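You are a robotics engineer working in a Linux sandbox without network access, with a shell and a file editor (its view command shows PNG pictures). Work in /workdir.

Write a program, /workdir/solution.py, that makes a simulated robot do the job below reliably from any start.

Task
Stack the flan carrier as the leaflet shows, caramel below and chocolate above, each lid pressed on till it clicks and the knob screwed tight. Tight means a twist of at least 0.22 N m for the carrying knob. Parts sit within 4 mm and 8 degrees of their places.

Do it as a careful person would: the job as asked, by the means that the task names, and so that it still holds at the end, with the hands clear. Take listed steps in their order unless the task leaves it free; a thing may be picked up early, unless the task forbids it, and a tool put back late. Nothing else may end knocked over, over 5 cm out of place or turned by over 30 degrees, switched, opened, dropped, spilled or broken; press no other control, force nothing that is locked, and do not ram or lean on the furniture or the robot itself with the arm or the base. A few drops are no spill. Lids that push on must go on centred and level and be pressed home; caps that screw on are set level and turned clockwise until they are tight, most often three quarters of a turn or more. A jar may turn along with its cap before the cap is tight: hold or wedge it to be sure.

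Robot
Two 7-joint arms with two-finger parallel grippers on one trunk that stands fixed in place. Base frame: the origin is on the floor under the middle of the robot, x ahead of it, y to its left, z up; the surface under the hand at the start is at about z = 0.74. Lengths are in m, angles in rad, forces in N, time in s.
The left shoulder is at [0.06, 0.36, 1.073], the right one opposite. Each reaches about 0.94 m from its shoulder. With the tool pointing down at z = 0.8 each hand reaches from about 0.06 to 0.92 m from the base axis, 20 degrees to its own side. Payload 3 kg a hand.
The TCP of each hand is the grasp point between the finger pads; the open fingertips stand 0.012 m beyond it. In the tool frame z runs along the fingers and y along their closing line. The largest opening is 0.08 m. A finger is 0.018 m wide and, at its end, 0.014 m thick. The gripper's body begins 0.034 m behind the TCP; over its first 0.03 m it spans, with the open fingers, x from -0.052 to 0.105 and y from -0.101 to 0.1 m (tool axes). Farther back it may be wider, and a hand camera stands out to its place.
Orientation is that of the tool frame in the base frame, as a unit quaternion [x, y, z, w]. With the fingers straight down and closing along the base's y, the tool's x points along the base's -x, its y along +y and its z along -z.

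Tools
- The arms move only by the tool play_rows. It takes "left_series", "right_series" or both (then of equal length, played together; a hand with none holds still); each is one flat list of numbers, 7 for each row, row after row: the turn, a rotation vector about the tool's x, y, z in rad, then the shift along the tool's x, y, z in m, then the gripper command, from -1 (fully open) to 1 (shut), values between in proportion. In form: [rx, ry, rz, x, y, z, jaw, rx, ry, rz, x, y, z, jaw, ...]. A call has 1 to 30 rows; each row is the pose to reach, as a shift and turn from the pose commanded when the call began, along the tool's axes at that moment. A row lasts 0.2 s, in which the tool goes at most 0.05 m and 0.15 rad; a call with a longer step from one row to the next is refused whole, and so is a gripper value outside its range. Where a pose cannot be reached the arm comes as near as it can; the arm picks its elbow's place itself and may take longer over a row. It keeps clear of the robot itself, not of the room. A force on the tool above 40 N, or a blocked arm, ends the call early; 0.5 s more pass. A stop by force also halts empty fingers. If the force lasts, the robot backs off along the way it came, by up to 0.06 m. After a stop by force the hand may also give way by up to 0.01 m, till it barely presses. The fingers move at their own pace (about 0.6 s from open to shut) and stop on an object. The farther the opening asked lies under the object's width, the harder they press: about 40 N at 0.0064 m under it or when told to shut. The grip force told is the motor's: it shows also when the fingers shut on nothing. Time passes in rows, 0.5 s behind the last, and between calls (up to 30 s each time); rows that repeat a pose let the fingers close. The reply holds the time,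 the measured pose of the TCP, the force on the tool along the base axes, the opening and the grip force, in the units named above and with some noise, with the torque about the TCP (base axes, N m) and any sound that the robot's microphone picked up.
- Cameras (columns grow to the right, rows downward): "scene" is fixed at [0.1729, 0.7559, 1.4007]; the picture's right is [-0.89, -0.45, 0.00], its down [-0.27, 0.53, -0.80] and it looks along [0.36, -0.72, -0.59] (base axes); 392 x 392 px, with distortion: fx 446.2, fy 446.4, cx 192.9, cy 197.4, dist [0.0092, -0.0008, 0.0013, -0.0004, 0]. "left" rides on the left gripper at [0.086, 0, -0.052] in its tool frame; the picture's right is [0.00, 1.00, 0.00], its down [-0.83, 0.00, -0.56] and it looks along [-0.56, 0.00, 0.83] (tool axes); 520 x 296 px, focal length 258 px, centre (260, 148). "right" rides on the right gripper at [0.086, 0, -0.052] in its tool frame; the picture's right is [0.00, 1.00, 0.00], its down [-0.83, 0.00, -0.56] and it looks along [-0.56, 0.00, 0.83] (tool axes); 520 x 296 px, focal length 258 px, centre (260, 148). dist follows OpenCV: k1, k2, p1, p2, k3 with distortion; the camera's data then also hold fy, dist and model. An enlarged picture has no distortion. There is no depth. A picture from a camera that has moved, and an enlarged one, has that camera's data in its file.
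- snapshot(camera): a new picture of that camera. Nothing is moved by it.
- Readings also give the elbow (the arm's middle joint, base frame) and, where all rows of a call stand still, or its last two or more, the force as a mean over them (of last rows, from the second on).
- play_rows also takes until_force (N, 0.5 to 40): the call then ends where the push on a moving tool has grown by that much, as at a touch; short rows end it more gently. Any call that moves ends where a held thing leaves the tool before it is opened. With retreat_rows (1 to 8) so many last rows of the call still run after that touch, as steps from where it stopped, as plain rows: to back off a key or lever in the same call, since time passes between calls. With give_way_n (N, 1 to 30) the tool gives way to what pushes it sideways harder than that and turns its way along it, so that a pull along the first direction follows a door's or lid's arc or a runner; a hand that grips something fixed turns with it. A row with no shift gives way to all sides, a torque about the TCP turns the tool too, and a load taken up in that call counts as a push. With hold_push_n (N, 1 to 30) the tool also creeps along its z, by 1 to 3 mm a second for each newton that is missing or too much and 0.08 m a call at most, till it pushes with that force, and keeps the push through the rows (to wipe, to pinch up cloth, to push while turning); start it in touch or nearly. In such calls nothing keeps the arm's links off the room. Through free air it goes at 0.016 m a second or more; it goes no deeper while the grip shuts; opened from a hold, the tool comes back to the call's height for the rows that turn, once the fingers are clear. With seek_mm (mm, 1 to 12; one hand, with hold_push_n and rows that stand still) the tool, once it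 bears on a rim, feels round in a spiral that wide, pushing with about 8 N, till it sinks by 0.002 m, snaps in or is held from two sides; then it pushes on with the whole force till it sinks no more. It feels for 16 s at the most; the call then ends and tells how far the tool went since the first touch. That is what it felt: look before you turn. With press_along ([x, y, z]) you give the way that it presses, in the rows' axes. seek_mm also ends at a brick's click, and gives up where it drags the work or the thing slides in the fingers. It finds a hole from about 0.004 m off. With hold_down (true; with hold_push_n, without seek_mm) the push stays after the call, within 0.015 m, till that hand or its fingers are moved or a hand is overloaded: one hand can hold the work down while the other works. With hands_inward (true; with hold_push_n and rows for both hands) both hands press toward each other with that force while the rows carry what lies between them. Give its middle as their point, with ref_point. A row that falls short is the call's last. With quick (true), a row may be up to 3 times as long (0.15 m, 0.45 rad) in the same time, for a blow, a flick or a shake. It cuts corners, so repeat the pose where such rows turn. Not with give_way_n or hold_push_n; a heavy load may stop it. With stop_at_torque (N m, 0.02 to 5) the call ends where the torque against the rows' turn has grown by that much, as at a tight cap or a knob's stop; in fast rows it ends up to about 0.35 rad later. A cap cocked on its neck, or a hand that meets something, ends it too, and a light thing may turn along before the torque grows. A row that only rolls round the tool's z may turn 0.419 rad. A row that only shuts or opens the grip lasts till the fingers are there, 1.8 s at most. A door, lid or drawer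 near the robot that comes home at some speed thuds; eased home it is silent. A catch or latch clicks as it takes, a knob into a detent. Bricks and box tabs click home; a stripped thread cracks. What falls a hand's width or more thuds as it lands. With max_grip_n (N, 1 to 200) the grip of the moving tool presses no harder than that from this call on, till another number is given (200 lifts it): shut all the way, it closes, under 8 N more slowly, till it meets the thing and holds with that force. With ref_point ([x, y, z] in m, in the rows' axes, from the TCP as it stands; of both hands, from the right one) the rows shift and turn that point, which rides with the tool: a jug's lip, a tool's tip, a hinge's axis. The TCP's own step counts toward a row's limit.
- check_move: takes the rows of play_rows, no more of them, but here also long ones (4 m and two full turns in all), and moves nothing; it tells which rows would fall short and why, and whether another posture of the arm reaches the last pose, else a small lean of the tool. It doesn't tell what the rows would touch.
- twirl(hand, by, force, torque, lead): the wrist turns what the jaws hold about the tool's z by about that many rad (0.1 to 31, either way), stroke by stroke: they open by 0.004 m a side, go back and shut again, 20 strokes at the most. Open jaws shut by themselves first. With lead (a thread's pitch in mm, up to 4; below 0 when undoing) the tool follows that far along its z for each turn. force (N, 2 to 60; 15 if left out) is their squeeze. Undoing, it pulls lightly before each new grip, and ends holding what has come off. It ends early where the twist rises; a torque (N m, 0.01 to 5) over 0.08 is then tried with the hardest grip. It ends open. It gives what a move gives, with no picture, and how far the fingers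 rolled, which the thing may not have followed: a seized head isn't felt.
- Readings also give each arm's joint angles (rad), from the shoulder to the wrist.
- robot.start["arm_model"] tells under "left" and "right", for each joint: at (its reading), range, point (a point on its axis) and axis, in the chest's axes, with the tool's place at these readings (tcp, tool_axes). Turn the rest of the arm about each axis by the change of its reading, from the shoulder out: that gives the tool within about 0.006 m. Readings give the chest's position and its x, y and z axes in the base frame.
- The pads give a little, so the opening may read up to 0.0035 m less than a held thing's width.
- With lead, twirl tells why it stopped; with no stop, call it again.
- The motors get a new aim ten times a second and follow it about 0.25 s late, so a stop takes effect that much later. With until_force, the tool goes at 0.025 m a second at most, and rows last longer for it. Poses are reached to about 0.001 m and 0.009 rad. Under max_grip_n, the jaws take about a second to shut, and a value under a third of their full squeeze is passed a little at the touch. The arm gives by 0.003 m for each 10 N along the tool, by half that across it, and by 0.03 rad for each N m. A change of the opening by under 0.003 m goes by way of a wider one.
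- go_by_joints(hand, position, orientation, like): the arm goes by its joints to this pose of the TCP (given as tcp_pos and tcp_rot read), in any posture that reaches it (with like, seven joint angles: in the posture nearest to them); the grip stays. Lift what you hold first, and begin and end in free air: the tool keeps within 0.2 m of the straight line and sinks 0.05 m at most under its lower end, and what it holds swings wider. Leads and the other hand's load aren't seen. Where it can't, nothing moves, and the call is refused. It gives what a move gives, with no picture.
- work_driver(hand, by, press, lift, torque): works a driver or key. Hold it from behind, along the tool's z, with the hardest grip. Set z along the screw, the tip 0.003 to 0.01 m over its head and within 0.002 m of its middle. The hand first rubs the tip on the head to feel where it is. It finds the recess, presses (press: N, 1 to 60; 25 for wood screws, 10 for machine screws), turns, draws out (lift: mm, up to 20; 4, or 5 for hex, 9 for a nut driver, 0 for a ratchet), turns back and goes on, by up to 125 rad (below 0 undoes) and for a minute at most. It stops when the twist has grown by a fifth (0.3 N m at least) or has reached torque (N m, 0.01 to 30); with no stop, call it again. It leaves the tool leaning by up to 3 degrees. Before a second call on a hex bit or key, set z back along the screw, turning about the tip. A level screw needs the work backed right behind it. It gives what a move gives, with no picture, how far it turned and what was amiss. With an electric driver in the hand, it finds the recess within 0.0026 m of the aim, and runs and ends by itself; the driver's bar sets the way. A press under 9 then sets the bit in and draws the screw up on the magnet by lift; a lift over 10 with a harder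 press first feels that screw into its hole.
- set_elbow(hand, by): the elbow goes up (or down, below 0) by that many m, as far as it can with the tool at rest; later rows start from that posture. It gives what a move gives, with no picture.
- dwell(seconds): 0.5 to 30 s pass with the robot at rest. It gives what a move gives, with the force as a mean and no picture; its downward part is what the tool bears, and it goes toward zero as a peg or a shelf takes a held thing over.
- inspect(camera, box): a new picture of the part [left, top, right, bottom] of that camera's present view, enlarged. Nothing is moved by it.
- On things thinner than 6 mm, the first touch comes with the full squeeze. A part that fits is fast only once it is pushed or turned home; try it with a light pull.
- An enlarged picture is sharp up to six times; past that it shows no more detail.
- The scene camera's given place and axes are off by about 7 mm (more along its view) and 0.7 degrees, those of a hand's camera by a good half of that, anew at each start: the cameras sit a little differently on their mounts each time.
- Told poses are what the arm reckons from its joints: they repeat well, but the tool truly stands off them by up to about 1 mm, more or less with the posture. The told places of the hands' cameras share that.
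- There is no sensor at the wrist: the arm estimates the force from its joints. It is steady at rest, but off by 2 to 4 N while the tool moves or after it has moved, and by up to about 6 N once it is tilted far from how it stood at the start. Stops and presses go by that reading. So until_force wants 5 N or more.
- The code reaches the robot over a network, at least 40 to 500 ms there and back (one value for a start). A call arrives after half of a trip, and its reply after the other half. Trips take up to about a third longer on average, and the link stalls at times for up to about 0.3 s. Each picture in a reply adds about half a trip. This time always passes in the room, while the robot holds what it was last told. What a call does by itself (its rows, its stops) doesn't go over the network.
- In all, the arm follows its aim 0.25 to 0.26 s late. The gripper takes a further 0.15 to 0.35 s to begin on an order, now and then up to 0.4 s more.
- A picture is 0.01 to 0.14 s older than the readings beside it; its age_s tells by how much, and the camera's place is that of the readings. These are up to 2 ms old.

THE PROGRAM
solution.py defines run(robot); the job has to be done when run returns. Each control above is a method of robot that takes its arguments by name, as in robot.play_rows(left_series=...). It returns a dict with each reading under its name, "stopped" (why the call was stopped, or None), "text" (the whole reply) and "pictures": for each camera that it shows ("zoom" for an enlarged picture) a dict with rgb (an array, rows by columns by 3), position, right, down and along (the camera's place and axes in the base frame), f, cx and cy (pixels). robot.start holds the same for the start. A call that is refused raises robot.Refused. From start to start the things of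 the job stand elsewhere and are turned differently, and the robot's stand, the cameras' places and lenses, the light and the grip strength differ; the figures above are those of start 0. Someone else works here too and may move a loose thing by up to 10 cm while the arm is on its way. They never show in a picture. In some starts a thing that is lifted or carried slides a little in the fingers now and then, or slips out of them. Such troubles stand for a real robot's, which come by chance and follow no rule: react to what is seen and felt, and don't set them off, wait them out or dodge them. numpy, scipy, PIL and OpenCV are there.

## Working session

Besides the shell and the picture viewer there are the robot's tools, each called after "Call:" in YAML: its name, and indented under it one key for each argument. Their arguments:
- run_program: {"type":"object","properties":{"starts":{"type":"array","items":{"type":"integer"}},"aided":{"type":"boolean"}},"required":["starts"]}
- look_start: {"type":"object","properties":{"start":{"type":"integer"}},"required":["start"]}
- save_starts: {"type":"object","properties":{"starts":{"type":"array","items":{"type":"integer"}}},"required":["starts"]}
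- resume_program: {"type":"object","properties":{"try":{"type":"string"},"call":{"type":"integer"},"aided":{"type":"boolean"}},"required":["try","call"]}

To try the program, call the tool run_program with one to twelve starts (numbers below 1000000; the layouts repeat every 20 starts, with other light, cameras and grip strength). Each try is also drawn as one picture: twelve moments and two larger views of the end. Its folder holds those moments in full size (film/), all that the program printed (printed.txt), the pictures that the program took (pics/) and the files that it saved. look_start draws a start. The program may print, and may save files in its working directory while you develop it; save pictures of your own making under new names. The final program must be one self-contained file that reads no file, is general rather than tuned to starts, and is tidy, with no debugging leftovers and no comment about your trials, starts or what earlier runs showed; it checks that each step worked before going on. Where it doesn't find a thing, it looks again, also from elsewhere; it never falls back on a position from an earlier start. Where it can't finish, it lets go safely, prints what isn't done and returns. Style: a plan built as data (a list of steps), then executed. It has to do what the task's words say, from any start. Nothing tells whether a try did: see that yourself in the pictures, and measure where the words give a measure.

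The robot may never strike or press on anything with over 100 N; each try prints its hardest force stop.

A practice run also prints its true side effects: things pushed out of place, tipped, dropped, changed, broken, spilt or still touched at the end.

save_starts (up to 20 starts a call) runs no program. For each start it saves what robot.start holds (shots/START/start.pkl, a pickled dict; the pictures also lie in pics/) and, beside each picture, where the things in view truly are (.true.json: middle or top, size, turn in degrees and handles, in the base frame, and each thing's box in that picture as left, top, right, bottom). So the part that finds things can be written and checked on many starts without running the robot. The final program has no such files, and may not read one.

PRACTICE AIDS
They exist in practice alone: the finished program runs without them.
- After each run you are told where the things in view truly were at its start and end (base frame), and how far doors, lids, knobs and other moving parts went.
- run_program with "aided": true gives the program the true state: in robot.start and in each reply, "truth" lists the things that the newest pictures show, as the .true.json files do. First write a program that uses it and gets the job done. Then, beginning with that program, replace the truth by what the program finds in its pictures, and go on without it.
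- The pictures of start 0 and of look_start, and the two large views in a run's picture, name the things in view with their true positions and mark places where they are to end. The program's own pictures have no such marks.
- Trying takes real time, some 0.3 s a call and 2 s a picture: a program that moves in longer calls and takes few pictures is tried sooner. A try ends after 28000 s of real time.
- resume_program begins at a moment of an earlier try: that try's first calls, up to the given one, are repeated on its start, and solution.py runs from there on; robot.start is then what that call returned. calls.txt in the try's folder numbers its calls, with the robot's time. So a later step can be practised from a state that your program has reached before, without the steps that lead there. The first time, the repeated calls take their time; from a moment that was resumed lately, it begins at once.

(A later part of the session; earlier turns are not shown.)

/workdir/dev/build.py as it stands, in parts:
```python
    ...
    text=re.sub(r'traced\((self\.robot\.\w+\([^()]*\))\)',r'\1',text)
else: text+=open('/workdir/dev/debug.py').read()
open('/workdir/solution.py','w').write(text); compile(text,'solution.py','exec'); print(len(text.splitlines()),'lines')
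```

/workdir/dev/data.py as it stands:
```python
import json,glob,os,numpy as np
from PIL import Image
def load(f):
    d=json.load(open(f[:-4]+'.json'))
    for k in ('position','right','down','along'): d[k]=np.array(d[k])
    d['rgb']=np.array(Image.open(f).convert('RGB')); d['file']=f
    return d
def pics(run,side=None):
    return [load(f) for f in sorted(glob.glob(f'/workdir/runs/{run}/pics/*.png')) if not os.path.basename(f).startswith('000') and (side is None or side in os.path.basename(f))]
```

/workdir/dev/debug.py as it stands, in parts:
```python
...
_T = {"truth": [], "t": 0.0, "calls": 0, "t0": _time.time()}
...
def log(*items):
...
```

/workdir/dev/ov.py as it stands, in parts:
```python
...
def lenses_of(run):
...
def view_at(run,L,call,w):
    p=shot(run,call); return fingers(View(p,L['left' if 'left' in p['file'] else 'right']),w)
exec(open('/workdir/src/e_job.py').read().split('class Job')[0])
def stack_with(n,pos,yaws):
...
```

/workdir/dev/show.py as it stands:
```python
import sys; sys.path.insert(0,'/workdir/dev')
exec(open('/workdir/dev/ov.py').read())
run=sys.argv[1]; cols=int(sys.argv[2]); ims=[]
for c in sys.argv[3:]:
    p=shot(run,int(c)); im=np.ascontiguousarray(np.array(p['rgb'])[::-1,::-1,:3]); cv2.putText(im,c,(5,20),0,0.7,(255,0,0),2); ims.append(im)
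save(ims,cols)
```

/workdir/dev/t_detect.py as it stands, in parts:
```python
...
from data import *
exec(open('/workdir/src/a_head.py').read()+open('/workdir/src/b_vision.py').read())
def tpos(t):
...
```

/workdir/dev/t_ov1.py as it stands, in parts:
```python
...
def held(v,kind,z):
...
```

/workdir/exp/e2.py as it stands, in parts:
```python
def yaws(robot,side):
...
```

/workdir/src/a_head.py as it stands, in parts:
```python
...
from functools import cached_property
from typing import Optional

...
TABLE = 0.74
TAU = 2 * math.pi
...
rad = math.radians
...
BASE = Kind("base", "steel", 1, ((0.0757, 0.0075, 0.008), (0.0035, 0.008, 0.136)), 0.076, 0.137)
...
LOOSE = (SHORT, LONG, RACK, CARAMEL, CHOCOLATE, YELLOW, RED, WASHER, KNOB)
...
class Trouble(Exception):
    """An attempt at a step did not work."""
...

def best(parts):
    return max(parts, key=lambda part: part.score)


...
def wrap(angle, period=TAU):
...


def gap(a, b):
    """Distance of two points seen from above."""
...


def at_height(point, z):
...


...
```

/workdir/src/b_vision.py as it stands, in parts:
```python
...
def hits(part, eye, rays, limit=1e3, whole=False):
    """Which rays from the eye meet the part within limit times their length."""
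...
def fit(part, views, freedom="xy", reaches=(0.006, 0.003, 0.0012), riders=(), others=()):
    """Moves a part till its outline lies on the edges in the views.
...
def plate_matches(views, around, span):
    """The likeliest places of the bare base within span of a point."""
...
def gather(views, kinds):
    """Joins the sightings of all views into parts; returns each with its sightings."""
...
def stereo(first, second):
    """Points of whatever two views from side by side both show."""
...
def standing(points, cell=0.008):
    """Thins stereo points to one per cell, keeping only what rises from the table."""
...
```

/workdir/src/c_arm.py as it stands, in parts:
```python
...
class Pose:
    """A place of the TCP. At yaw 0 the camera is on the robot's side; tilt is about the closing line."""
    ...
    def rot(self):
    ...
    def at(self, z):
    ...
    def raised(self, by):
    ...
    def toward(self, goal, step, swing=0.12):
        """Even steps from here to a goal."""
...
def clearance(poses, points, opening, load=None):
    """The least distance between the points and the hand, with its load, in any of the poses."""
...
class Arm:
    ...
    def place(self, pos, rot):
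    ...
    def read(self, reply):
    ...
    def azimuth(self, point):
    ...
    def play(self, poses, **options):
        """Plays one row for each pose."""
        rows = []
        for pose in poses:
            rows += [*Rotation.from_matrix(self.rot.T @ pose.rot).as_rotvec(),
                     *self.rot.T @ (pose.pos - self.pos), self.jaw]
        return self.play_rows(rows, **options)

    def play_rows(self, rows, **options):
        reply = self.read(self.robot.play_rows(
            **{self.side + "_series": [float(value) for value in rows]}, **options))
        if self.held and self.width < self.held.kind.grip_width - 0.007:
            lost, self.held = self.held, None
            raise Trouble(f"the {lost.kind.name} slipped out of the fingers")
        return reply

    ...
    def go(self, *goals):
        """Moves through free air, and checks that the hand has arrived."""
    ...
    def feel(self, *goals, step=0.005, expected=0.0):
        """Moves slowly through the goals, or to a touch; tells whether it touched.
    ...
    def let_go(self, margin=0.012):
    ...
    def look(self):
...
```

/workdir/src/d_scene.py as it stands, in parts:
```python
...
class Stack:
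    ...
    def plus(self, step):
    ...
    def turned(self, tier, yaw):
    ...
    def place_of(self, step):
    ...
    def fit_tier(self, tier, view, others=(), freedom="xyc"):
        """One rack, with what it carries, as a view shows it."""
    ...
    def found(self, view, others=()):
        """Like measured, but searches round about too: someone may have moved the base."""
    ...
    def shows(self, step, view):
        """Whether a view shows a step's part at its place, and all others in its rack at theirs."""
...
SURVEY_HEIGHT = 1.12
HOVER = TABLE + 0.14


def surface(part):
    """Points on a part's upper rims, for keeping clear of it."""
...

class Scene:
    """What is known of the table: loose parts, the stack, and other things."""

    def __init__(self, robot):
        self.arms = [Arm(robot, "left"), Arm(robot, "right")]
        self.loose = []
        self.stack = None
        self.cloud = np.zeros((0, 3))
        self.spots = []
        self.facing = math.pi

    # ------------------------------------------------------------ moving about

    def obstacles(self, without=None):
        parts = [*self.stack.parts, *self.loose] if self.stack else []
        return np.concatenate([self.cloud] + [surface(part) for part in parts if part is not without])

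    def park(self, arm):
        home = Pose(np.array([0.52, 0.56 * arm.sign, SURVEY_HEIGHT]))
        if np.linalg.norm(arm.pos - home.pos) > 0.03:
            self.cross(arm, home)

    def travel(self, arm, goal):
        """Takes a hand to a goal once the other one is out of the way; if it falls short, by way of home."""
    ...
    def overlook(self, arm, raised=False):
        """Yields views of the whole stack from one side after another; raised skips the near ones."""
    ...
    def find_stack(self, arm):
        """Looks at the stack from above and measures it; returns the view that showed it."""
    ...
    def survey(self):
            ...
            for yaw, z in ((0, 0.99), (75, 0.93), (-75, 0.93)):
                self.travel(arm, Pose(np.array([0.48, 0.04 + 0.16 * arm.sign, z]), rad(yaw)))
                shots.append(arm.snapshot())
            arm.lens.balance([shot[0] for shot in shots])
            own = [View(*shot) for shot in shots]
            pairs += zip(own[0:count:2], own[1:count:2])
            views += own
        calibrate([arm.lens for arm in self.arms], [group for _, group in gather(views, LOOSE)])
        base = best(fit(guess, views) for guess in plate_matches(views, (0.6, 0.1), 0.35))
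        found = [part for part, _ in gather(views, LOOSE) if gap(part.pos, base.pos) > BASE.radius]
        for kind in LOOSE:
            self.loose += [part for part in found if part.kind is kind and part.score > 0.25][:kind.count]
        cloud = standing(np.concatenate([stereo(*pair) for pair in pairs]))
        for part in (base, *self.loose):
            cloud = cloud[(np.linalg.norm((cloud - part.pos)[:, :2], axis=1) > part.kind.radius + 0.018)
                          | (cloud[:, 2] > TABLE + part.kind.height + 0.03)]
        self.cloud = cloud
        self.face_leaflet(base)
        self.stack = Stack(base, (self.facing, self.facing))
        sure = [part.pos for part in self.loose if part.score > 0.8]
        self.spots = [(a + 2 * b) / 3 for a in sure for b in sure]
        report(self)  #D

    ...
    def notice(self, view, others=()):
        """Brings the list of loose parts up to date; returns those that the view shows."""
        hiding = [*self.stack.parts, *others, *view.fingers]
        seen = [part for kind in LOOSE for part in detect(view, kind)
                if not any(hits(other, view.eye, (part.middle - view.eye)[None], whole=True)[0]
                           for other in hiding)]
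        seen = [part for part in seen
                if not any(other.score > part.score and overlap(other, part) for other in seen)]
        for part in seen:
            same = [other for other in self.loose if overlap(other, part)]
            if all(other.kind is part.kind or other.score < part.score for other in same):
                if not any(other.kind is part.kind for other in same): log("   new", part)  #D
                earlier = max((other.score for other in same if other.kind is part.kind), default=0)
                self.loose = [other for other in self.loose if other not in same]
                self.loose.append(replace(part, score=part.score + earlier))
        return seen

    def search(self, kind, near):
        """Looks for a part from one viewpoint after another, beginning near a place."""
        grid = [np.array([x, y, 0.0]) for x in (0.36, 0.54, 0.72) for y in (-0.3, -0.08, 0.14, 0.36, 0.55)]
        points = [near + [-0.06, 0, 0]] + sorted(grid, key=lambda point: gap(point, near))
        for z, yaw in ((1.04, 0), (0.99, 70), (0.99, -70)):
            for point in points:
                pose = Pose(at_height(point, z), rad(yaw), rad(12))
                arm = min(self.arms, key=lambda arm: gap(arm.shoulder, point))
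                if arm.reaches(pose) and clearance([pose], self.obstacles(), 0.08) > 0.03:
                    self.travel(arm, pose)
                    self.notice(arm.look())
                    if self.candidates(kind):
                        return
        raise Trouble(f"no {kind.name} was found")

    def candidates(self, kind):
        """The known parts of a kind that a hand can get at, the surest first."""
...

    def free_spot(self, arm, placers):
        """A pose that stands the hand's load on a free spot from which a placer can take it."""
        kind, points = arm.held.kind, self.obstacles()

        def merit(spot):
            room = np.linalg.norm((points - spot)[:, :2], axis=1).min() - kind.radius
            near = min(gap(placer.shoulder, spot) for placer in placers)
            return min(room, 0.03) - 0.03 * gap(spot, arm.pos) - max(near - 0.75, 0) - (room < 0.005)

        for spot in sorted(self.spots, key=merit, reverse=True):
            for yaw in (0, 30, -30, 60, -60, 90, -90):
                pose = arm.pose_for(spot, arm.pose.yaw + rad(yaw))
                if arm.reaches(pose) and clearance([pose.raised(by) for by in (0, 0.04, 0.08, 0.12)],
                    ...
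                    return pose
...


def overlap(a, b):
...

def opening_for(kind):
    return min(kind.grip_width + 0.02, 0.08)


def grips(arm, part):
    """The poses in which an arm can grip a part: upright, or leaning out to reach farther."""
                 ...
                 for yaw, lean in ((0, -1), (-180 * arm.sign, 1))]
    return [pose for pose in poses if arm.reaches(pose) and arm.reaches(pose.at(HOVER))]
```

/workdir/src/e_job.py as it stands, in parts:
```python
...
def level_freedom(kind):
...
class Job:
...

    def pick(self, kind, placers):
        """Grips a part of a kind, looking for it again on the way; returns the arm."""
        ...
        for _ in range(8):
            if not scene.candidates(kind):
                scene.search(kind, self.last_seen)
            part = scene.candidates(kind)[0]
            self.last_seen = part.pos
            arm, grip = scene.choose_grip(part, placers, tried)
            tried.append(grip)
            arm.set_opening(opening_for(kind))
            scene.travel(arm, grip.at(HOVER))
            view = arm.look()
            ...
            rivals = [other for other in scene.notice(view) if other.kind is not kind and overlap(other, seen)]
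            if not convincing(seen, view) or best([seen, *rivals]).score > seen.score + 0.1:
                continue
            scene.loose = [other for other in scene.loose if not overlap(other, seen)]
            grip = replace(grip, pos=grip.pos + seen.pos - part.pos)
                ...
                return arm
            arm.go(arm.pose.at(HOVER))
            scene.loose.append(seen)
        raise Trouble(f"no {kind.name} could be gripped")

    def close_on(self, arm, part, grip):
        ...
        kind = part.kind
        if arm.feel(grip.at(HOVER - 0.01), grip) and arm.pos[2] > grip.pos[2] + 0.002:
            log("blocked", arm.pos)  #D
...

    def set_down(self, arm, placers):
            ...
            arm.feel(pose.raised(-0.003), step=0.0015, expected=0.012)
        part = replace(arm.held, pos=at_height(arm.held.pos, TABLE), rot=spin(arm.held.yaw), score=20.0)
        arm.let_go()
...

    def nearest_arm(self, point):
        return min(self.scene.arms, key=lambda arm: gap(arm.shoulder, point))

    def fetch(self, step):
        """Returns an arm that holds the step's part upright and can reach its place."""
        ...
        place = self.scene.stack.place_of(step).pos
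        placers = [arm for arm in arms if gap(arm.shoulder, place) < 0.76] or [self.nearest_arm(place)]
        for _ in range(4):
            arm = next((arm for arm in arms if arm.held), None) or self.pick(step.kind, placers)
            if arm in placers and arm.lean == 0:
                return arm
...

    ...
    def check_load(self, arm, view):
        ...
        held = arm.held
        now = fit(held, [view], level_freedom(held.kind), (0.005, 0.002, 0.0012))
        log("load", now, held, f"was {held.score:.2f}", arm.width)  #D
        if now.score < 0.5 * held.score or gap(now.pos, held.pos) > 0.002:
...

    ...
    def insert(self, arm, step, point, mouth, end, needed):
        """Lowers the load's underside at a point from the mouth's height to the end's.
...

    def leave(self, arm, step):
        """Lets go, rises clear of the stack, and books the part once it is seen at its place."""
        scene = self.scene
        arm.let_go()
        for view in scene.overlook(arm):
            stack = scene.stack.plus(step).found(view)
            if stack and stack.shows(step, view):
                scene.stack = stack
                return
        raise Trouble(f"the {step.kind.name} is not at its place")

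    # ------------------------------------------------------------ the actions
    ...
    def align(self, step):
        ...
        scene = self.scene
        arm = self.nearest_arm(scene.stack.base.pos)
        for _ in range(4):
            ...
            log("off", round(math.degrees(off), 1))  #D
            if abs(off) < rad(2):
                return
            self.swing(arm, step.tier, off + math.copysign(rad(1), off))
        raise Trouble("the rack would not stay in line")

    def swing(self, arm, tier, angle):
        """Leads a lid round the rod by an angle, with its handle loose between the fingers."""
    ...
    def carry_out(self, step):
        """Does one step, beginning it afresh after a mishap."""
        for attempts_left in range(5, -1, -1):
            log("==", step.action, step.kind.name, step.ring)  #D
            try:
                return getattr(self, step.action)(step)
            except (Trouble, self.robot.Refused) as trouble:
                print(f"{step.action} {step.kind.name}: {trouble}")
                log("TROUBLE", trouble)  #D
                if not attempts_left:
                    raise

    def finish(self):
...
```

View /tmp/m.png

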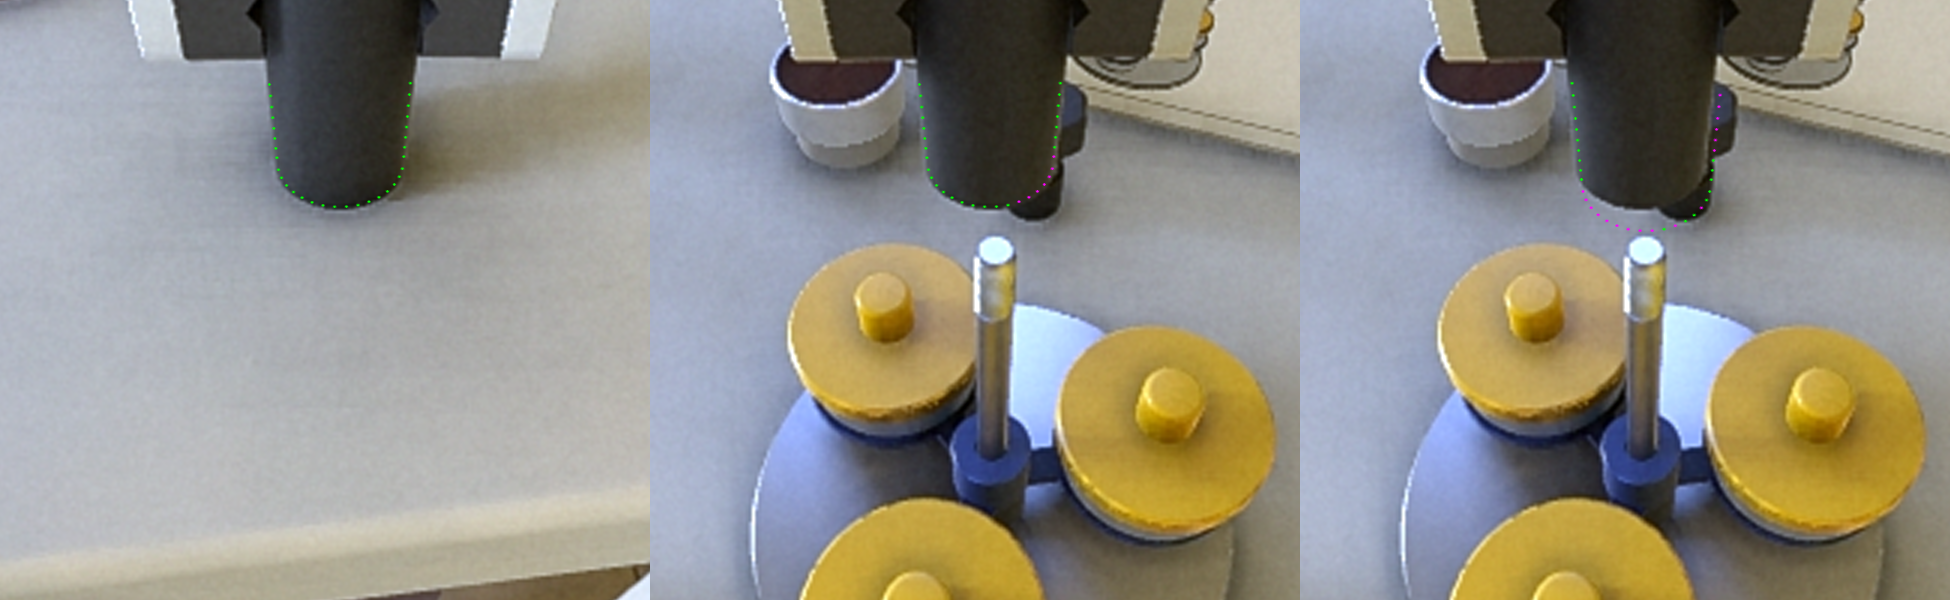

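```bash
cd /workdir && grep -v "seen " runs/023_start17/log.txt | cut -c1-200 | awk '/== thread long/{f=1} f' | grep "==\|tier\|insert\|press\|lower" | cut -c1-150
```

```text
[323 569 736] == thread long spacer None
[334 585 762] tier 0 rack@0.6388,0.1297,0.7680 s0.88 y1.7 T(-0.2,-0.7,0.0)y-88.0 d(0.1,0.7,0.0) dy0.1 base@0.6384,0.1290 s0.73 T(-0.6,-1.0,0.0) d(-0.3
[337 596 795] insert (0, 0) [1.1, -0.4, 0.8] [6.8, -2.6, 1.7]
[338 596 796] tier 0 rack@0.6395,0.1294,0.7680 s0.87 y1.6 T(0.5,-1.0,0.0)y-88.0 d(1.1,0.4,0.0) dy-0.1 base@0.6386,0.1287 s0.72 T(-0.4,-1.3,0.0) d(0.2,
[341 600 803] tier 0 rack@0.6389,0.1301,0.7680 s0.80 y1.5 T(-0.1,-0.4,0.0)y-88.0 d(0.3,1.4,0.0) dy-0.1 base@0.6393,0.1288 s0.69 T(0.3,-1.2,0.0) d(0.7,
[341 600 803] == thread rack None
[352 618 836] tier 0 rack@0.6389,0.1292,0.7680 s0.81 y1.2 T(-0.1,-1.2,0.0)y-88.0 d(-0.4,0.4,0.0) dy-0.3 base@0.6390,0.1290 s0.64 T(-0.0,-1.0,0.0) d(-0
[358 630 864] insert (0, 0) [0.6, 0.1, 0.4] [2.7, 1.1, -1.0]
[359 630 865] tier 0 rack@0.6394,0.1291,0.7680 s0.84 y1.2 T(0.5,-1.3,0.0)y-88.0 d(0.5,0.1,0.0) dy0.1 base@0.6397,0.1286 s0.69 T(0.7,-1.4,0.0) d(0.8,-0
[362 633 872] tier 1 rack@0.6388,0.1291,0.8300 s0.94 y1.6 T(-0.2,-1.3,0.0)y-88.0 d(-1.0,0.5,0.0) dy0.3 base@0.6397,0.1285 s0.73 T(0.7,-1.5,0.0) d(-0.0
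[362 633 872] == seat chocolate cup 0
[390 690 969] tier 1 rack@0.6386,0.1295,0.8300 s0.89 y1.5 T(-0.4,-0.9,0.0)y-88.0 d(-1.1,1.0,0.0) dy-0.1 base@0.6383,0.1290 s0.59 T(-0.7,-1.0,0.0) d(-1
[394 700 993] insert (0, 0) [0.3, -0.7, 4.7] [-0.5, 0.9, 0.0]
[397 704 1002] tier 1 rack@0.6387,0.1291,0.8300 s0.82 y2.1 T(-0.3,-1.3,4.0)y-88.0tilt3 d(0.5,0.2,0.0) dy0.6 base@0.6390,0.1281 s0.71 T(-0.0,-1.9,0.0) 
[397 704 1002] == seat chocolate cup 1
[405 718 1032] tier 1 rack@0.6385,0.1293,0.8300 s0.86 y2.3 T(-0.5,-1.2,4.0)y-88.0tilt3 d(-0.5,1.1,0.0) dy0.2 base@0.6399,0.1289 s0.56 T(0.9,-1.1,0.0) 
[408 727 1052] insert (0, 0) [-0.3, -1.1, 4.4] [-0.6, -0.3, 0.0]
[411 730 1069] tier 1 rack@0.6386,0.1290,0.8300 s0.82 y-4.8 T(-0.3,-1.0,5.0)y-95.0tilt3 d(-1.3,0.1,0.0) dy-7.2 base@0.6399,0.1290 s0.40 T(0.9,-1.0,0.0
[411 730 1069] == seat chocolate cup 2
[421 746 1107] tier 1 rack@0.6392,0.1286,0.8300 s0.83 y-4.7 T(0.3,-1.3,5.0)y-95.0tilt3 d(-0.6,-0.4,0.0) dy0.1 base@0.6388,0.1291 s0.60 T(-0.2,-0.9,0.0
[423 754 1129] insert (0, 0) [0.4, -0.5, 4.6] [0.9, -0.4, 0.0]
[426 758 1141] tier 1 rack@0.6393,0.1288,0.8300 s0.90 y-5.1 T(0.3,-1.2,0.0)y-95.0 d(0.5,-0.4,0.0) dy-0.4 base@0.6402,0.1294 s0.47 T(1.2,-0.6,0.0) d(1.
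[426 758 1141] == press red lid 0
[453 814 1267] tier 1 rack@0.6392,0.1283,0.8300 s0.83 y-4.9 T(0.2,-1.7,0.0)y-95.0 d(-1.0,-1.1,0.0) dy0.2 base@0.6384,0.1287 s0.55 T(-0.6,-1.3,0.0) d(-
[458 822 1297] insert (0, 0) [0.5, 0.4, 3.8] [1.6, 0.4, 2.7]
[461 827 1322] tier 1 rack@0.6378,0.1288,0.8300 s0.82 y0.1 T(-0.2,-1.4,0.0)y-89.0 d(-0.7,0.1,0.0) dy5.0 base@0.6392,0.1277 s0.56 T(0.2,-2.3,0.0) d(0.8
[461 827 1322] == press red lid 1
[472 849 1369] tier 1 rack@0.6365,0.1291,0.8300 s0.90 y-0.1 T(-1.5,-1.1,0.0)y-89.0 d(-2.7,1.4,0.0) dy-0.2 base@0.6368,0.1292 s0.80 T(-2.2,-0.8,0.0) d(
[476 857 1397] insert (0, 0) [0.6, -0.3, 3.5] [0.8, -0.5, -0.5]
[479 860 1415] tier 1 rack@0.6382,0.1296,0.8300 s0.81 y-12.1 T(-1.6,0.1,0.0)y-102.0 d(1.3,0.4,0.0) dy-12.0 base@0.6381,0.1286 s0.73 T(-0.9,-1.4,0.0) d
[479 860 1415] == press red lid 2
[505 907 1514] tier 1 rack@0.6380,0.1294,0.8300 s0.86 y-12.1 T(-1.8,-0.1,0.0)y-102.0 d(-0.1,0.8,0.0) dy-0.0 base@0.6373,0.1289 s0.57 T(-1.7,-1.1,0.0) 
[510 916 1548] insert (0, 0) [0.7, -0.1, 3.6] [0.2, -1.1, 0.1]
[513 919 1558] tier 1 rack@0.6366,0.1303,0.8300 s0.83 y-12.8 T(-2.1,-0.0,1.0)y-103.0 d(-0.7,1.4,0.0) dy-0.7 base@0.6374,0.1292 s0.64 T(-1.6,-0.8,0.0) 
[513 919 1558] == thread washer None
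[524 940 1599] tier 1 rack@0.6365,0.1303,0.8300 s0.90 y-12.7 T(-2.1,0.0,1.0)y-103.0 d(-0.9,1.2,0.0) dy0.0 base@0.6370,0.1297 s0.68 T(-2.0,-0.3,0.0) d(
[529 948 1623] insert (0, 0) [0.3, -0.1, 5.0] [1.2, -1.0, -0.9]
[530 948 1624] tier 1 rack@0.6365,0.1303,0.8300 s0.86 y-12.7 T(-2.1,-0.0,1.0)y-103.0 d(-0.4,0.6,0.0) dy0.0 base@0.6369,0.1295 s0.66 T(-2.1,-0.5,0.0) d
[533 952 1633] tier 1 rack@0.6368,0.1304,0.8300 s0.85 y-12.7 T(-1.9,0.1,1.0)y-103.0 d(-0.1,0.9,0.0) dy0.0 base@0.6380,0.1295 s0.67 T(-1.0,-0.5,0.0) d(
[533 952 1633] == align rack None
[536 961 1645] tier 1 rack@0.6379,0.1296,0.8300 s0.85 y-12.6 T(-0.8,-0.7,1.0)y-103.0 d(-0.1,0.2,0.0) dy0.1 base@0.6381,0.1291 s0.56 T(-0.9,-0.9,0.0) d
[536 961 1646] lower rack@0.6381,0.1291,0.7680 s0.80 y9.8 T(-0.7,-1.0,1.0)y-80.0 d(0.0,0.0,0.0) dy8.6
[546 978 1684] tier 1 rack@0.6388,0.1278,0.8300 s0.83 y8.6 T(-0.0,-1.8,0.0)y-82.0 d(0.7,-1.3,0.0) dy-2.2 base@0.6390,0.1282 s0.62 T(0.0,-1.8,0.0) d(0.
[546 978 1684] lower rack@0.6390,0.1282,0.7680 s0.61 y11.2 T(0.3,-2.3,0.0)y-78.0 d(0.0,0.0,0.0) dy1.4
[554 992 1704] tier 1 rack@0.6385,0.1288,0.8300 s0.87 y11.2 T(-0.3,-1.5,0.0)y-79.0 d(-0.6,0.6,0.0) dy-1.0 base@0.6392,0.1285 s0.70 T(0.2,-1.5,0.0) d(0
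[554 992 1704] lower rack@0.6392,0.1285,0.7680 s0.60 y13.3 T(0.5,-2.0,0.0)y-78.0 d(0.0,0.0,0.0) dy2.1
[564 1007 1738] tier 1 rack@0.6383,0.1285,0.8300 s0.87 y13.0 T(-0.4,-1.2,0.0)y-77.0 d(-0.9,0.0,0.0) dy-1.5 base@0.6392,0.1284 s0.66 T(0.2,-1.6,0.0) d(
[564 1007 1739] lower rack@0.6392,0.1284,0.7680 s0.61 y13.7 T(0.5,-2.1,0.0)y-78.0 d(0.0,0.0,0.0) dy0.4
[564 1007 1739] == screw knob None
[576 1030 1784] tier 1 rack@0.6372,0.1288,0.8300 s0.81 y13.5 T(-1.5,-0.9,0.0)y-77.0 d(-2.1,0.4,0.0) dy0.4 base@0.6372,0.1296 s0.73 T(-1.8,-0.4,0.0) d(
[581 1038 1809] insert (0, 0) [0.7, -0.6, 7.2] [0.0, -0.4, -0.5]
[585 1211 2214] == tighten knob None
[605 1239 2269] tier 1 rack@0.6368,0.1292,0.8300 s0.77 y12.7 T(-1.9,-1.3,0.0)y-78.0 d(-1.0,0.2,0.0) dy-0.8 base@0.6383,0.1293 s0.72 T(-0.7,-0.7,0.0) d
[605 1239 2270] lower rack@0.6378,0.1290,0.7680 s0.61 y12.7 T(-0.9,-1.5,0.0)y-78.0 d(0.0,0.0,0.0) dy-1.0
```

```bash
cd /workdir && cat > /tmp/a.py <<'E'
exec(open('/workdir/dev/ov.py').read())
import re
run='023_start17'; L=lenses_of(run)
n=0; y0=1.5
ims=[]
for c,n,y1,w in ((362,10,1.6,.034),(390,10,1.5,.053),(397,11,2.1,.065),(405,11,2.3,.053),(411,12,-4.8,.065),(421,12,-4.7,.053),(426,13,-5.1,.065),(453,13,-4.9,.015),(461,14,0.1,.027),(472,14,-.1,.015),(479,15,-12.1,.027),(505,15,-12.1,.015),(513,16,-12.8,.027),(533,17,-12.7,.04)):
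    v=view_at(run,L,c,w); st=stack_with(n,(.639,.129),(y0,y1)); 
    m=st.found(v); 
    if m: st=m
    rack = best(st.turned(0, st.yaws[0] + rad(angle)).fit_tier(0, v, freedom="c") for angle in (0,8,-8, 15, -15))
    print(c,round(math.degrees(wrap(rack.yaw-math.pi,TAU/3)),1),round(rack.score,2))
E
python /tmp/a.py; python dev/show.py 023_start17 3 397 411 426 461 479 513
```

```text
362 0.8 0.71
390 1.4 0.73
397 0.2 0.7
405 4.2 0.51
411 10.8 0.67
421 11.9 0.62
426 11.2 0.67
453 13.4 0.69
461 8.5 0.62
472 9.8 0.74
479 8.7 0.57
505 10.6 0.58
513 9.1 0.6
533 8.5 0.61
```

View /tmp/m.png

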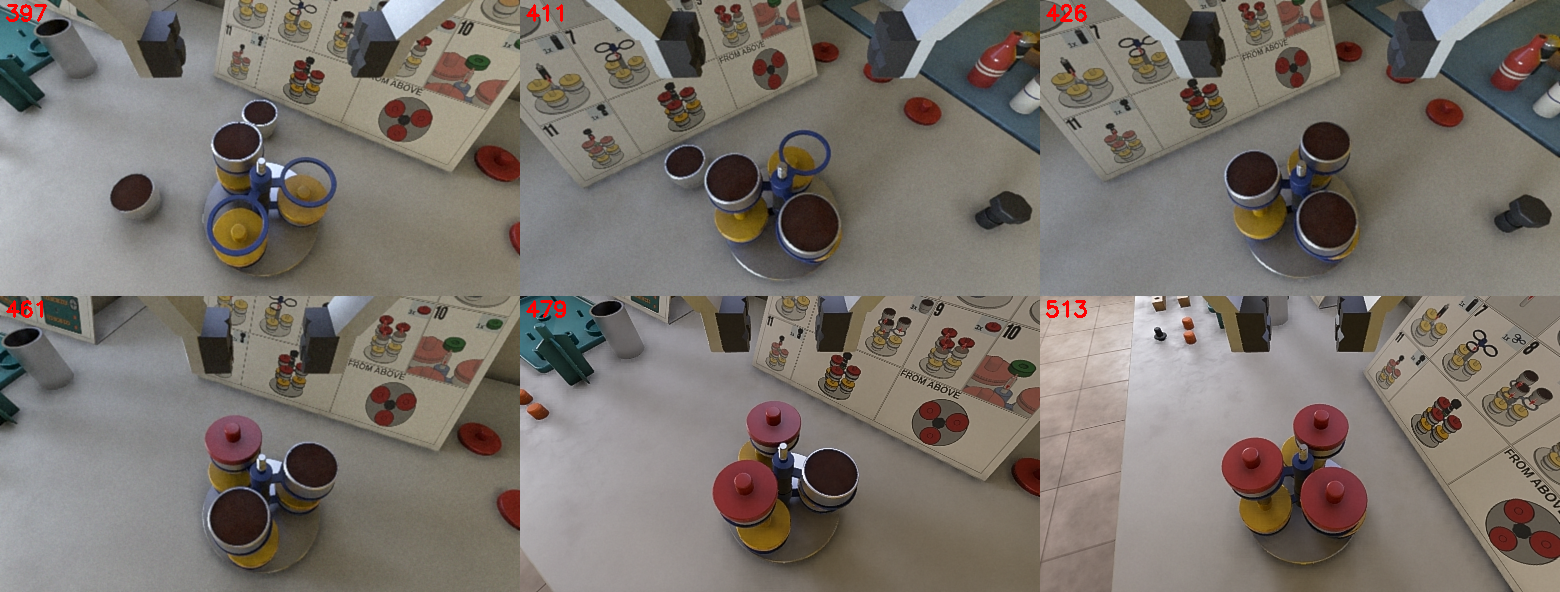

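```bash
cd /workdir && cp -r src /tmp/src_023 && python - <<'E'
import re
def sub(f,a,b,n=1):
    s=open(f).read(); assert s.count(a)>=1,(f,a); open(f,'w').write(s.replace(a,b) if n==0 else s.replace(a,b,n))
A,B,C,D,E=['src/'+x for x in ('a_head.py','b_vision.py','c_arm.py','d_scene.py','e_job.py')]
sub(A,'''def best(parts):''','''class Astray(Trouble):
    """A part has left the fingers and is not known to be at its place."""

    def __init__(self, part, why):
        super().__init__(f"the {part.kind.name} {why}")
        self.part = part


def best(parts):''')
sub(C,'''        """Plays one row for each pose."""
        rows = []
        for pose in poses:
            rows += [*Rotation.from_matrix(self.rot.T @ pose.rot).as_rotvec(),
                     *self.rot.T @ (pose.pos - self.pos), self.jaw]
''','''        """Plays one row for each pose; a row that would be too long goes as far as it may."""
        rows, row = [], np.zeros(6)
        for pose in poses:
            step = np.r_[Rotation.from_matrix(self.rot.T @ pose.rot).as_rotvec(),
                         self.rot.T @ (pose.pos - self.pos)] - row
            row = row + step / max(1, np.linalg.norm(step[:3]) / 0.145, np.linalg.norm(step[3:]) / 0.048)
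            rows += [*row, self.jaw]
''')
sub(C,'''            lost, self.held = self.held, None
            raise Trouble(f"the {lost.kind.name} slipped out of the fingers")
''','''            lost = self.held
            log("SLIP", self.side, lost, self.pos, reply["stopped"])  #D
            self.let_go(lost.kind.grip_width + 0.012 - self.width)
            raise Astray(lost, "slipped out of the fingers")
''')
# scene
sub(D,'''HOVER = TABLE + 0.14
''','''HOVER = TABLE + 0.14
KIT_SPREAD = 0.58
''')
sub(D,'''class Scene:''','''def apart_from(part, cloud):
    """The points of a cloud that are not a part's own."""
    return cloud[(np.linalg.norm((cloud - part.pos)[:, :2], axis=1) > part.kind.radius + 0.018)
                 | (cloud[:, 2] > part.pos[2] + part.kind.height + 0.03)]


class Scene:''')
sub(D,'''        self.spots = []
        self.facing = math.pi
''','''        self.spots = []
        self.centre = np.array([0.6, 0.1, TABLE])
        self.facing = math.pi
''')
sub(D,'''        return np.concatenate([self.cloud] + [surface(part) for part in parts if part is not without])
''','''        cloud = apart_from(without, self.cloud) if without else self.cloud
        return np.concatenate([cloud] + [surface(part) for part in parts if part is not without])
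''')
sub(D,'''plate_matches(views, (0.6, 0.1), 0.35))
        found = [part for part, _ in gather(views, LOOSE) if gap(part.pos, base.pos) > BASE.radius]
''','''plate_matches(views, self.centre, 0.35))
        self.centre = base.pos
        found = [part for part, _ in gather(views, LOOSE) if BASE.radius < gap(part.pos, base.pos) < KIT_SPREAD]
''')
sub(D,'''        cloud = standing(np.concatenate([stereo(*pair) for pair in pairs]))
        for part in (base, *self.loose):
            cloud = cloud[(np.linalg.norm((cloud - part.pos)[:, :2], axis=1) > part.kind.radius + 0.018)
                          | (cloud[:, 2] > TABLE + part.kind.height + 0.03)]
        self.cloud = cloud
''','''        self.cloud = standing(np.concatenate([stereo(*pair) for pair in pairs]))
        for part in (base, *self.loose):
            self.cloud = apart_from(part, self.cloud)
''')
sub(D,'''                if not any(hits(other, view.eye, (part.middle - view.eye)[None], whole=True)[0]
                           for other in hiding)]
''','''                if gap(part.pos, self.centre) < KIT_SPREAD
                and not any(hits(other, view.eye, (part.middle - view.eye)[None], whole=True)[0]
                            for other in hiding)]
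''')
s=open(D).read()
i=s.index('    def search(self'); j=s.index('    def free_spot')
s=s[:i]+'''    def search(self, near):
        """Takes note of the parts from one viewpoint after another, beginning near a place; yields each view."""
        grid = [np.array([x, y, 0.0]) for x in (0.36, 0.54, 0.72) for y in (-0.3, -0.08, 0.14, 0.36, 0.55)]
        points = [near + [-0.06, 0, 0]] + sorted(grid, key=lambda point: gap(point, near))
        for z, yaw in ((1.04, 0), (0.99, 70), (0.99, -70)):
            for point in points:
                pose = Pose(at_height(point, z), rad(yaw), rad(12))
                arm = self.nearest_arm(point)
                if arm.reaches(pose) and clearance([pose], self.obstacles(), 0.08) > 0.03:
                    self.travel(arm, pose)
                    yield self.notice(arm.look())

    def ways_to_take(self, part, placers, tried):
        """Each grip on a part that has room for the hand, as (cost, part, arm, pose)."""
        points = self.obstacles(without=part)
        points = points[np.linalg.norm((points - part.pos)[:, :2], axis=1) < 0.2]
        for arm in self.arms:
            for pose in grips(arm, part):
                room = clearance(pose.toward(hovering(pose), 0.03) + [pose], points, opening_for(part.kind))
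                if room > -0.002 and clearance([hovering(pose)], points, 0.08) > 0.006:
                    cost = (-min(room, 0.02) - 4 * min(room, 0.007) + 0.04 * abs(pose.tilt)
                            + 0.002 * abs(pose.yaw - arm.azimuth(part.pos))
                            + 0.01 * gap(arm.shoulder, part.pos)
                            + 0.015 * (arm not in placers or pose.tilt != 0)
                            + 0.01 * sum(gap(old.pos, pose.pos) < 0.02 and abs(old.yaw - pose.yaw) < rad(35)
                                         for old in tried)
                            - 0.2 * min(part.score, 0.9) - 0.05 * (part.score >= SET_DOWN))
                    yield cost, part, arm, pose

    def choose_grip(self, kind, placers, tried):
        """The part, arm and pose that promise the best grip on a kind of part, or None.

        placers are the arms that reach the part's place. Poses that were tried count for less.
        """
        ways = [way for part in self.loose if part.kind is kind
                for way in self.ways_to_take(part, placers, tried)]
        return min(ways, key=lambda way: way[0])[1:] if ways else None

'''+s[j:]
s=s.replace('''    def park(self, arm):''','''    def nearest_arm(self, point):
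        return min(self.arms, key=lambda arm: gap(arm.shoulder, point))

    def park(self, arm):''')
s=s.replace('''def opening_for(kind):''','''def hovering(pose):
    return pose.at(max(HOVER, pose.pos[2] + 0.08))


def opening_for(kind):''')
s=s.replace('arm.reaches(pose.at(HOVER))]','arm.reaches(hovering(pose))]')
s=s.replace('KIT_SPREAD = 0.58\n','KIT_SPREAD = 0.58\n# The score of a part that has just been handled, and is to be taken before its likes.\nSET_DOWN = 100.0\n')
open(D,'w').write(s)
# job
sub(E,'''            if not scene.candidates(kind):
                scene.search(kind, self.last_seen)
            part = scene.candidates(kind)[0]
            self.last_seen = part.pos
            arm, grip = scene.choose_grip(part, placers, tried)
            tried.append(grip)
''','''            part, arm, grip = self.find(kind, placers, tried)
            log("grip", arm.side, part, f"yaw {math.degrees(grip.yaw):.0f} tilt {math.degrees(grip.tilt):.0f} room {clearance([grip], scene.obstacles(part), opening_for(kind)):.3f}")  #D
            self.last_seen = part.pos
            tried.append(grip)
''')
sub(E,'''    def pick(self, kind, placers):''','''    def find(self, kind, placers, tried):
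        """The part, arm and pose for a grip on a kind of part; searches if none is known."""
        scene = self.scene
        for _ in chain([None], scene.search(self.last_seen)):
            choice = scene.choose_grip(kind, placers, tried)
            if choice:
                return choice
        raise Trouble(f"no {kind.name} was found that a hand can get at")

    def pick(self, kind, placers):''')
sub(A,'from typing import Optional','from itertools import chain\nfrom typing import Optional')
sub(E,'scene.travel(arm, grip.at(HOVER))','scene.travel(arm, hovering(grip))')
sub(E,'''            arm.go(arm.pose.at(HOVER))
            scene.loose.append(seen)''','''            arm.go(arm.pose.at(hovering(grip).pos[2]))
            scene.loose.append(seen)''')
sub(E,'arm.feel(grip.at(HOVER - 0.01), grip)','arm.feel(hovering(grip).raised(-0.01), grip)')
sub(E,'score=20.0)','score=SET_DOWN)')
sub(E,'''    def nearest_arm(self, point):
        return min(self.scene.arms, key=lambda arm: gap(arm.shoulder, point))

''','')
sub(E,'[self.nearest_arm(place)]','[self.scene.nearest_arm(place)]')
sub(E,'self.nearest_arm(scene','scene.nearest_arm(scene')
sub(E,'''        now = fit(held, [view], level_freedom(held.kind), (0.005, 0.002, 0.0012))
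''','''        now = best(fit(held, [view], level_freedom(held.kind), reaches)
                   for reaches in ((0.0012,), (0.005, 0.002, 0.0012)))
''')
sub(E,'''    def leave(self, arm, step):
        """Lets go, rises clear of the stack, and books the part once it is seen at its place."""
        scene = self.scene
        arm.let_go()
        for view in scene.overlook(arm):
            stack = scene.stack.plus(step).found(view)
            if stack and stack.shows(step, view):
                scene.stack = stack
                return
        raise Trouble(f"the {step.kind.name} is not at its place")
''','''    def confirm(self, arm, step):
        """Looks at the stack, and books a step if its part is seen at its place."""
        scene = self.scene
        for view in scene.overlook(arm):
            stack = scene.stack.plus(step).found(view)
            if stack and stack.shows(step, view):
                scene.stack = stack
                return True
        return False

    def leave(self, arm, step):
        """Lets go, and rises clear of the stack to see that the part stays."""
        part = arm.held
        arm.let_go()
        if not self.confirm(arm, step):
            raise Astray(part, "is not at its place")

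    def recover(self, step, part):
        """Looks for a part that has gone astray; tells whether it has done its step by itself."""
        scene = self.scene
        self.last_seen = part.pos
        arm = min(scene.arms, key=lambda arm: gap(arm.pos, part.pos))
        if step.action in ("thread", "seat") and gap(part.pos, scene.stack.place_of(step).pos) < 0.02:
            if self.confirm(arm, step):
                return True
        next(scene.search(part.pos))
        astray(part)  #D
        return False
''')
sub(E,'''        for _ in range(4):
            view = scene.find_stack(arm)
''','''        for slack in (1.5, 2.5, 3.5, 4.5, 0):
            view = scene.find_stack(arm)
''')
sub(E,'''            if abs(off) < rad(2):
                return
            self.swing(arm, step.tier, off + math.copysign(rad(1), off))
''','''            if abs(off) < rad(2 if slack else 4):
                return
            if slack:
                self.swing(arm, step.tier, off + math.copysign(rad(slack), off))
''')
sub(E,'''        for attempts_left in range(5, -1, -1):
            log("==", step.action, step.kind.name, step.ring)  #D
            try:
                return getattr(self, step.action)(step)
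            except (Trouble, self.robot.Refused) as trouble:
                print(f"{step.action} {step.kind.name}: {trouble}")
                log("TROUBLE", trouble)  #D
                if not attempts_left:
                    raise
''','''        mishap = None
        for _ in range(6):
            log("==", step.action, step.kind.name, step.ring)  #D
            try:
                if not (isinstance(mishap, Astray) and self.recover(step, mishap.part)):
                    getattr(self, step.action)(step)
                return
            except (Trouble, self.robot.Refused) as trouble:
                print(f"{step.action} {step.kind.name}: {trouble}")
                log("TROUBLE", trouble)  #D
                mishap = trouble
        raise mishap
''')
open('dev/debug.py','a').write('''def astray(part):
    log("ASTRAY", part, [(t["name"], t["centre"], t["tilt"]) for t in _T["truth"] if gap(t["centre"], part.pos) < 0.15])
''')
E
python dev/build.py && python - <<'E'
import sys; sys.path.insert(0,'/workdir/dev')
import json,glob,math
m=0
for s in range(20):
    T={}
    for f in glob.glob(f'/workdir/shots/{s}/**/*.true.json',recursive=True):
        d=json.load(open(f)); d=d if isinstance(d,list) else d.get('things',d)
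        for t in d: T[(t['name'],tuple(t['centre']))]=t
    b=[k[1] for k in T if 'base' in k[0] and 'flan' in k[0]][0]
    print(s,round(max(math.hypot(k[1][0]-b[0],k[1][1]-b[1]) for k in T),3),len(T),end='; ')
E
```

```text
1555 lines
0 0.367 16; 1 0.357 16; 2 0.355 16; 3 0.375 16; 4 0.437 16; 5 0.344 16; 6 0.351 16; 7 0.386 16; 8 0.392 16; 9 0.382 16; 10 0.389 16; 11 0.364 16; 12 0.395 16; 13 0.353 16; 14 0.394 16; 15 0.36 16; 16 0.34 16; 17 0.408 16; 18 0.355 16; 19 0.402 16; 
```

```bash
cd /workdir && python - <<'E'
def sub(f,a,b,n=1):
    s=open(f).read(); assert s.count(a)>=1,(f,a); open(f,'w').write(s.replace(a,b,n))
A,B,C,D,E=['src/'+x for x in ('a_head.py','b_vision.py','c_arm.py','d_scene.py','e_job.py')]
sub(D,'''        self.loose = []
        self.stack = None
''','''        self.loose = []
        self.phantoms = []
        self.stack = None
''')
sub(D,'''                if not any(other.score > part.score and overlap(other, part) for other in seen)]
''','''                if not any(other.score > part.score and overlap(other, part) for other in seen)
                and part.score > 0.15 * sum(other.kind is part.kind and overlap(other, part)
                                            for other in self.phantoms) + 0.3]
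''')
sub(E,'''.score > seen.score + 0.1:
                continue''','''.score > seen.score + 0.1:
                scene.phantoms.append(part)
                continue''')
E
python dev/build.py
```

```text
1559 lines
```

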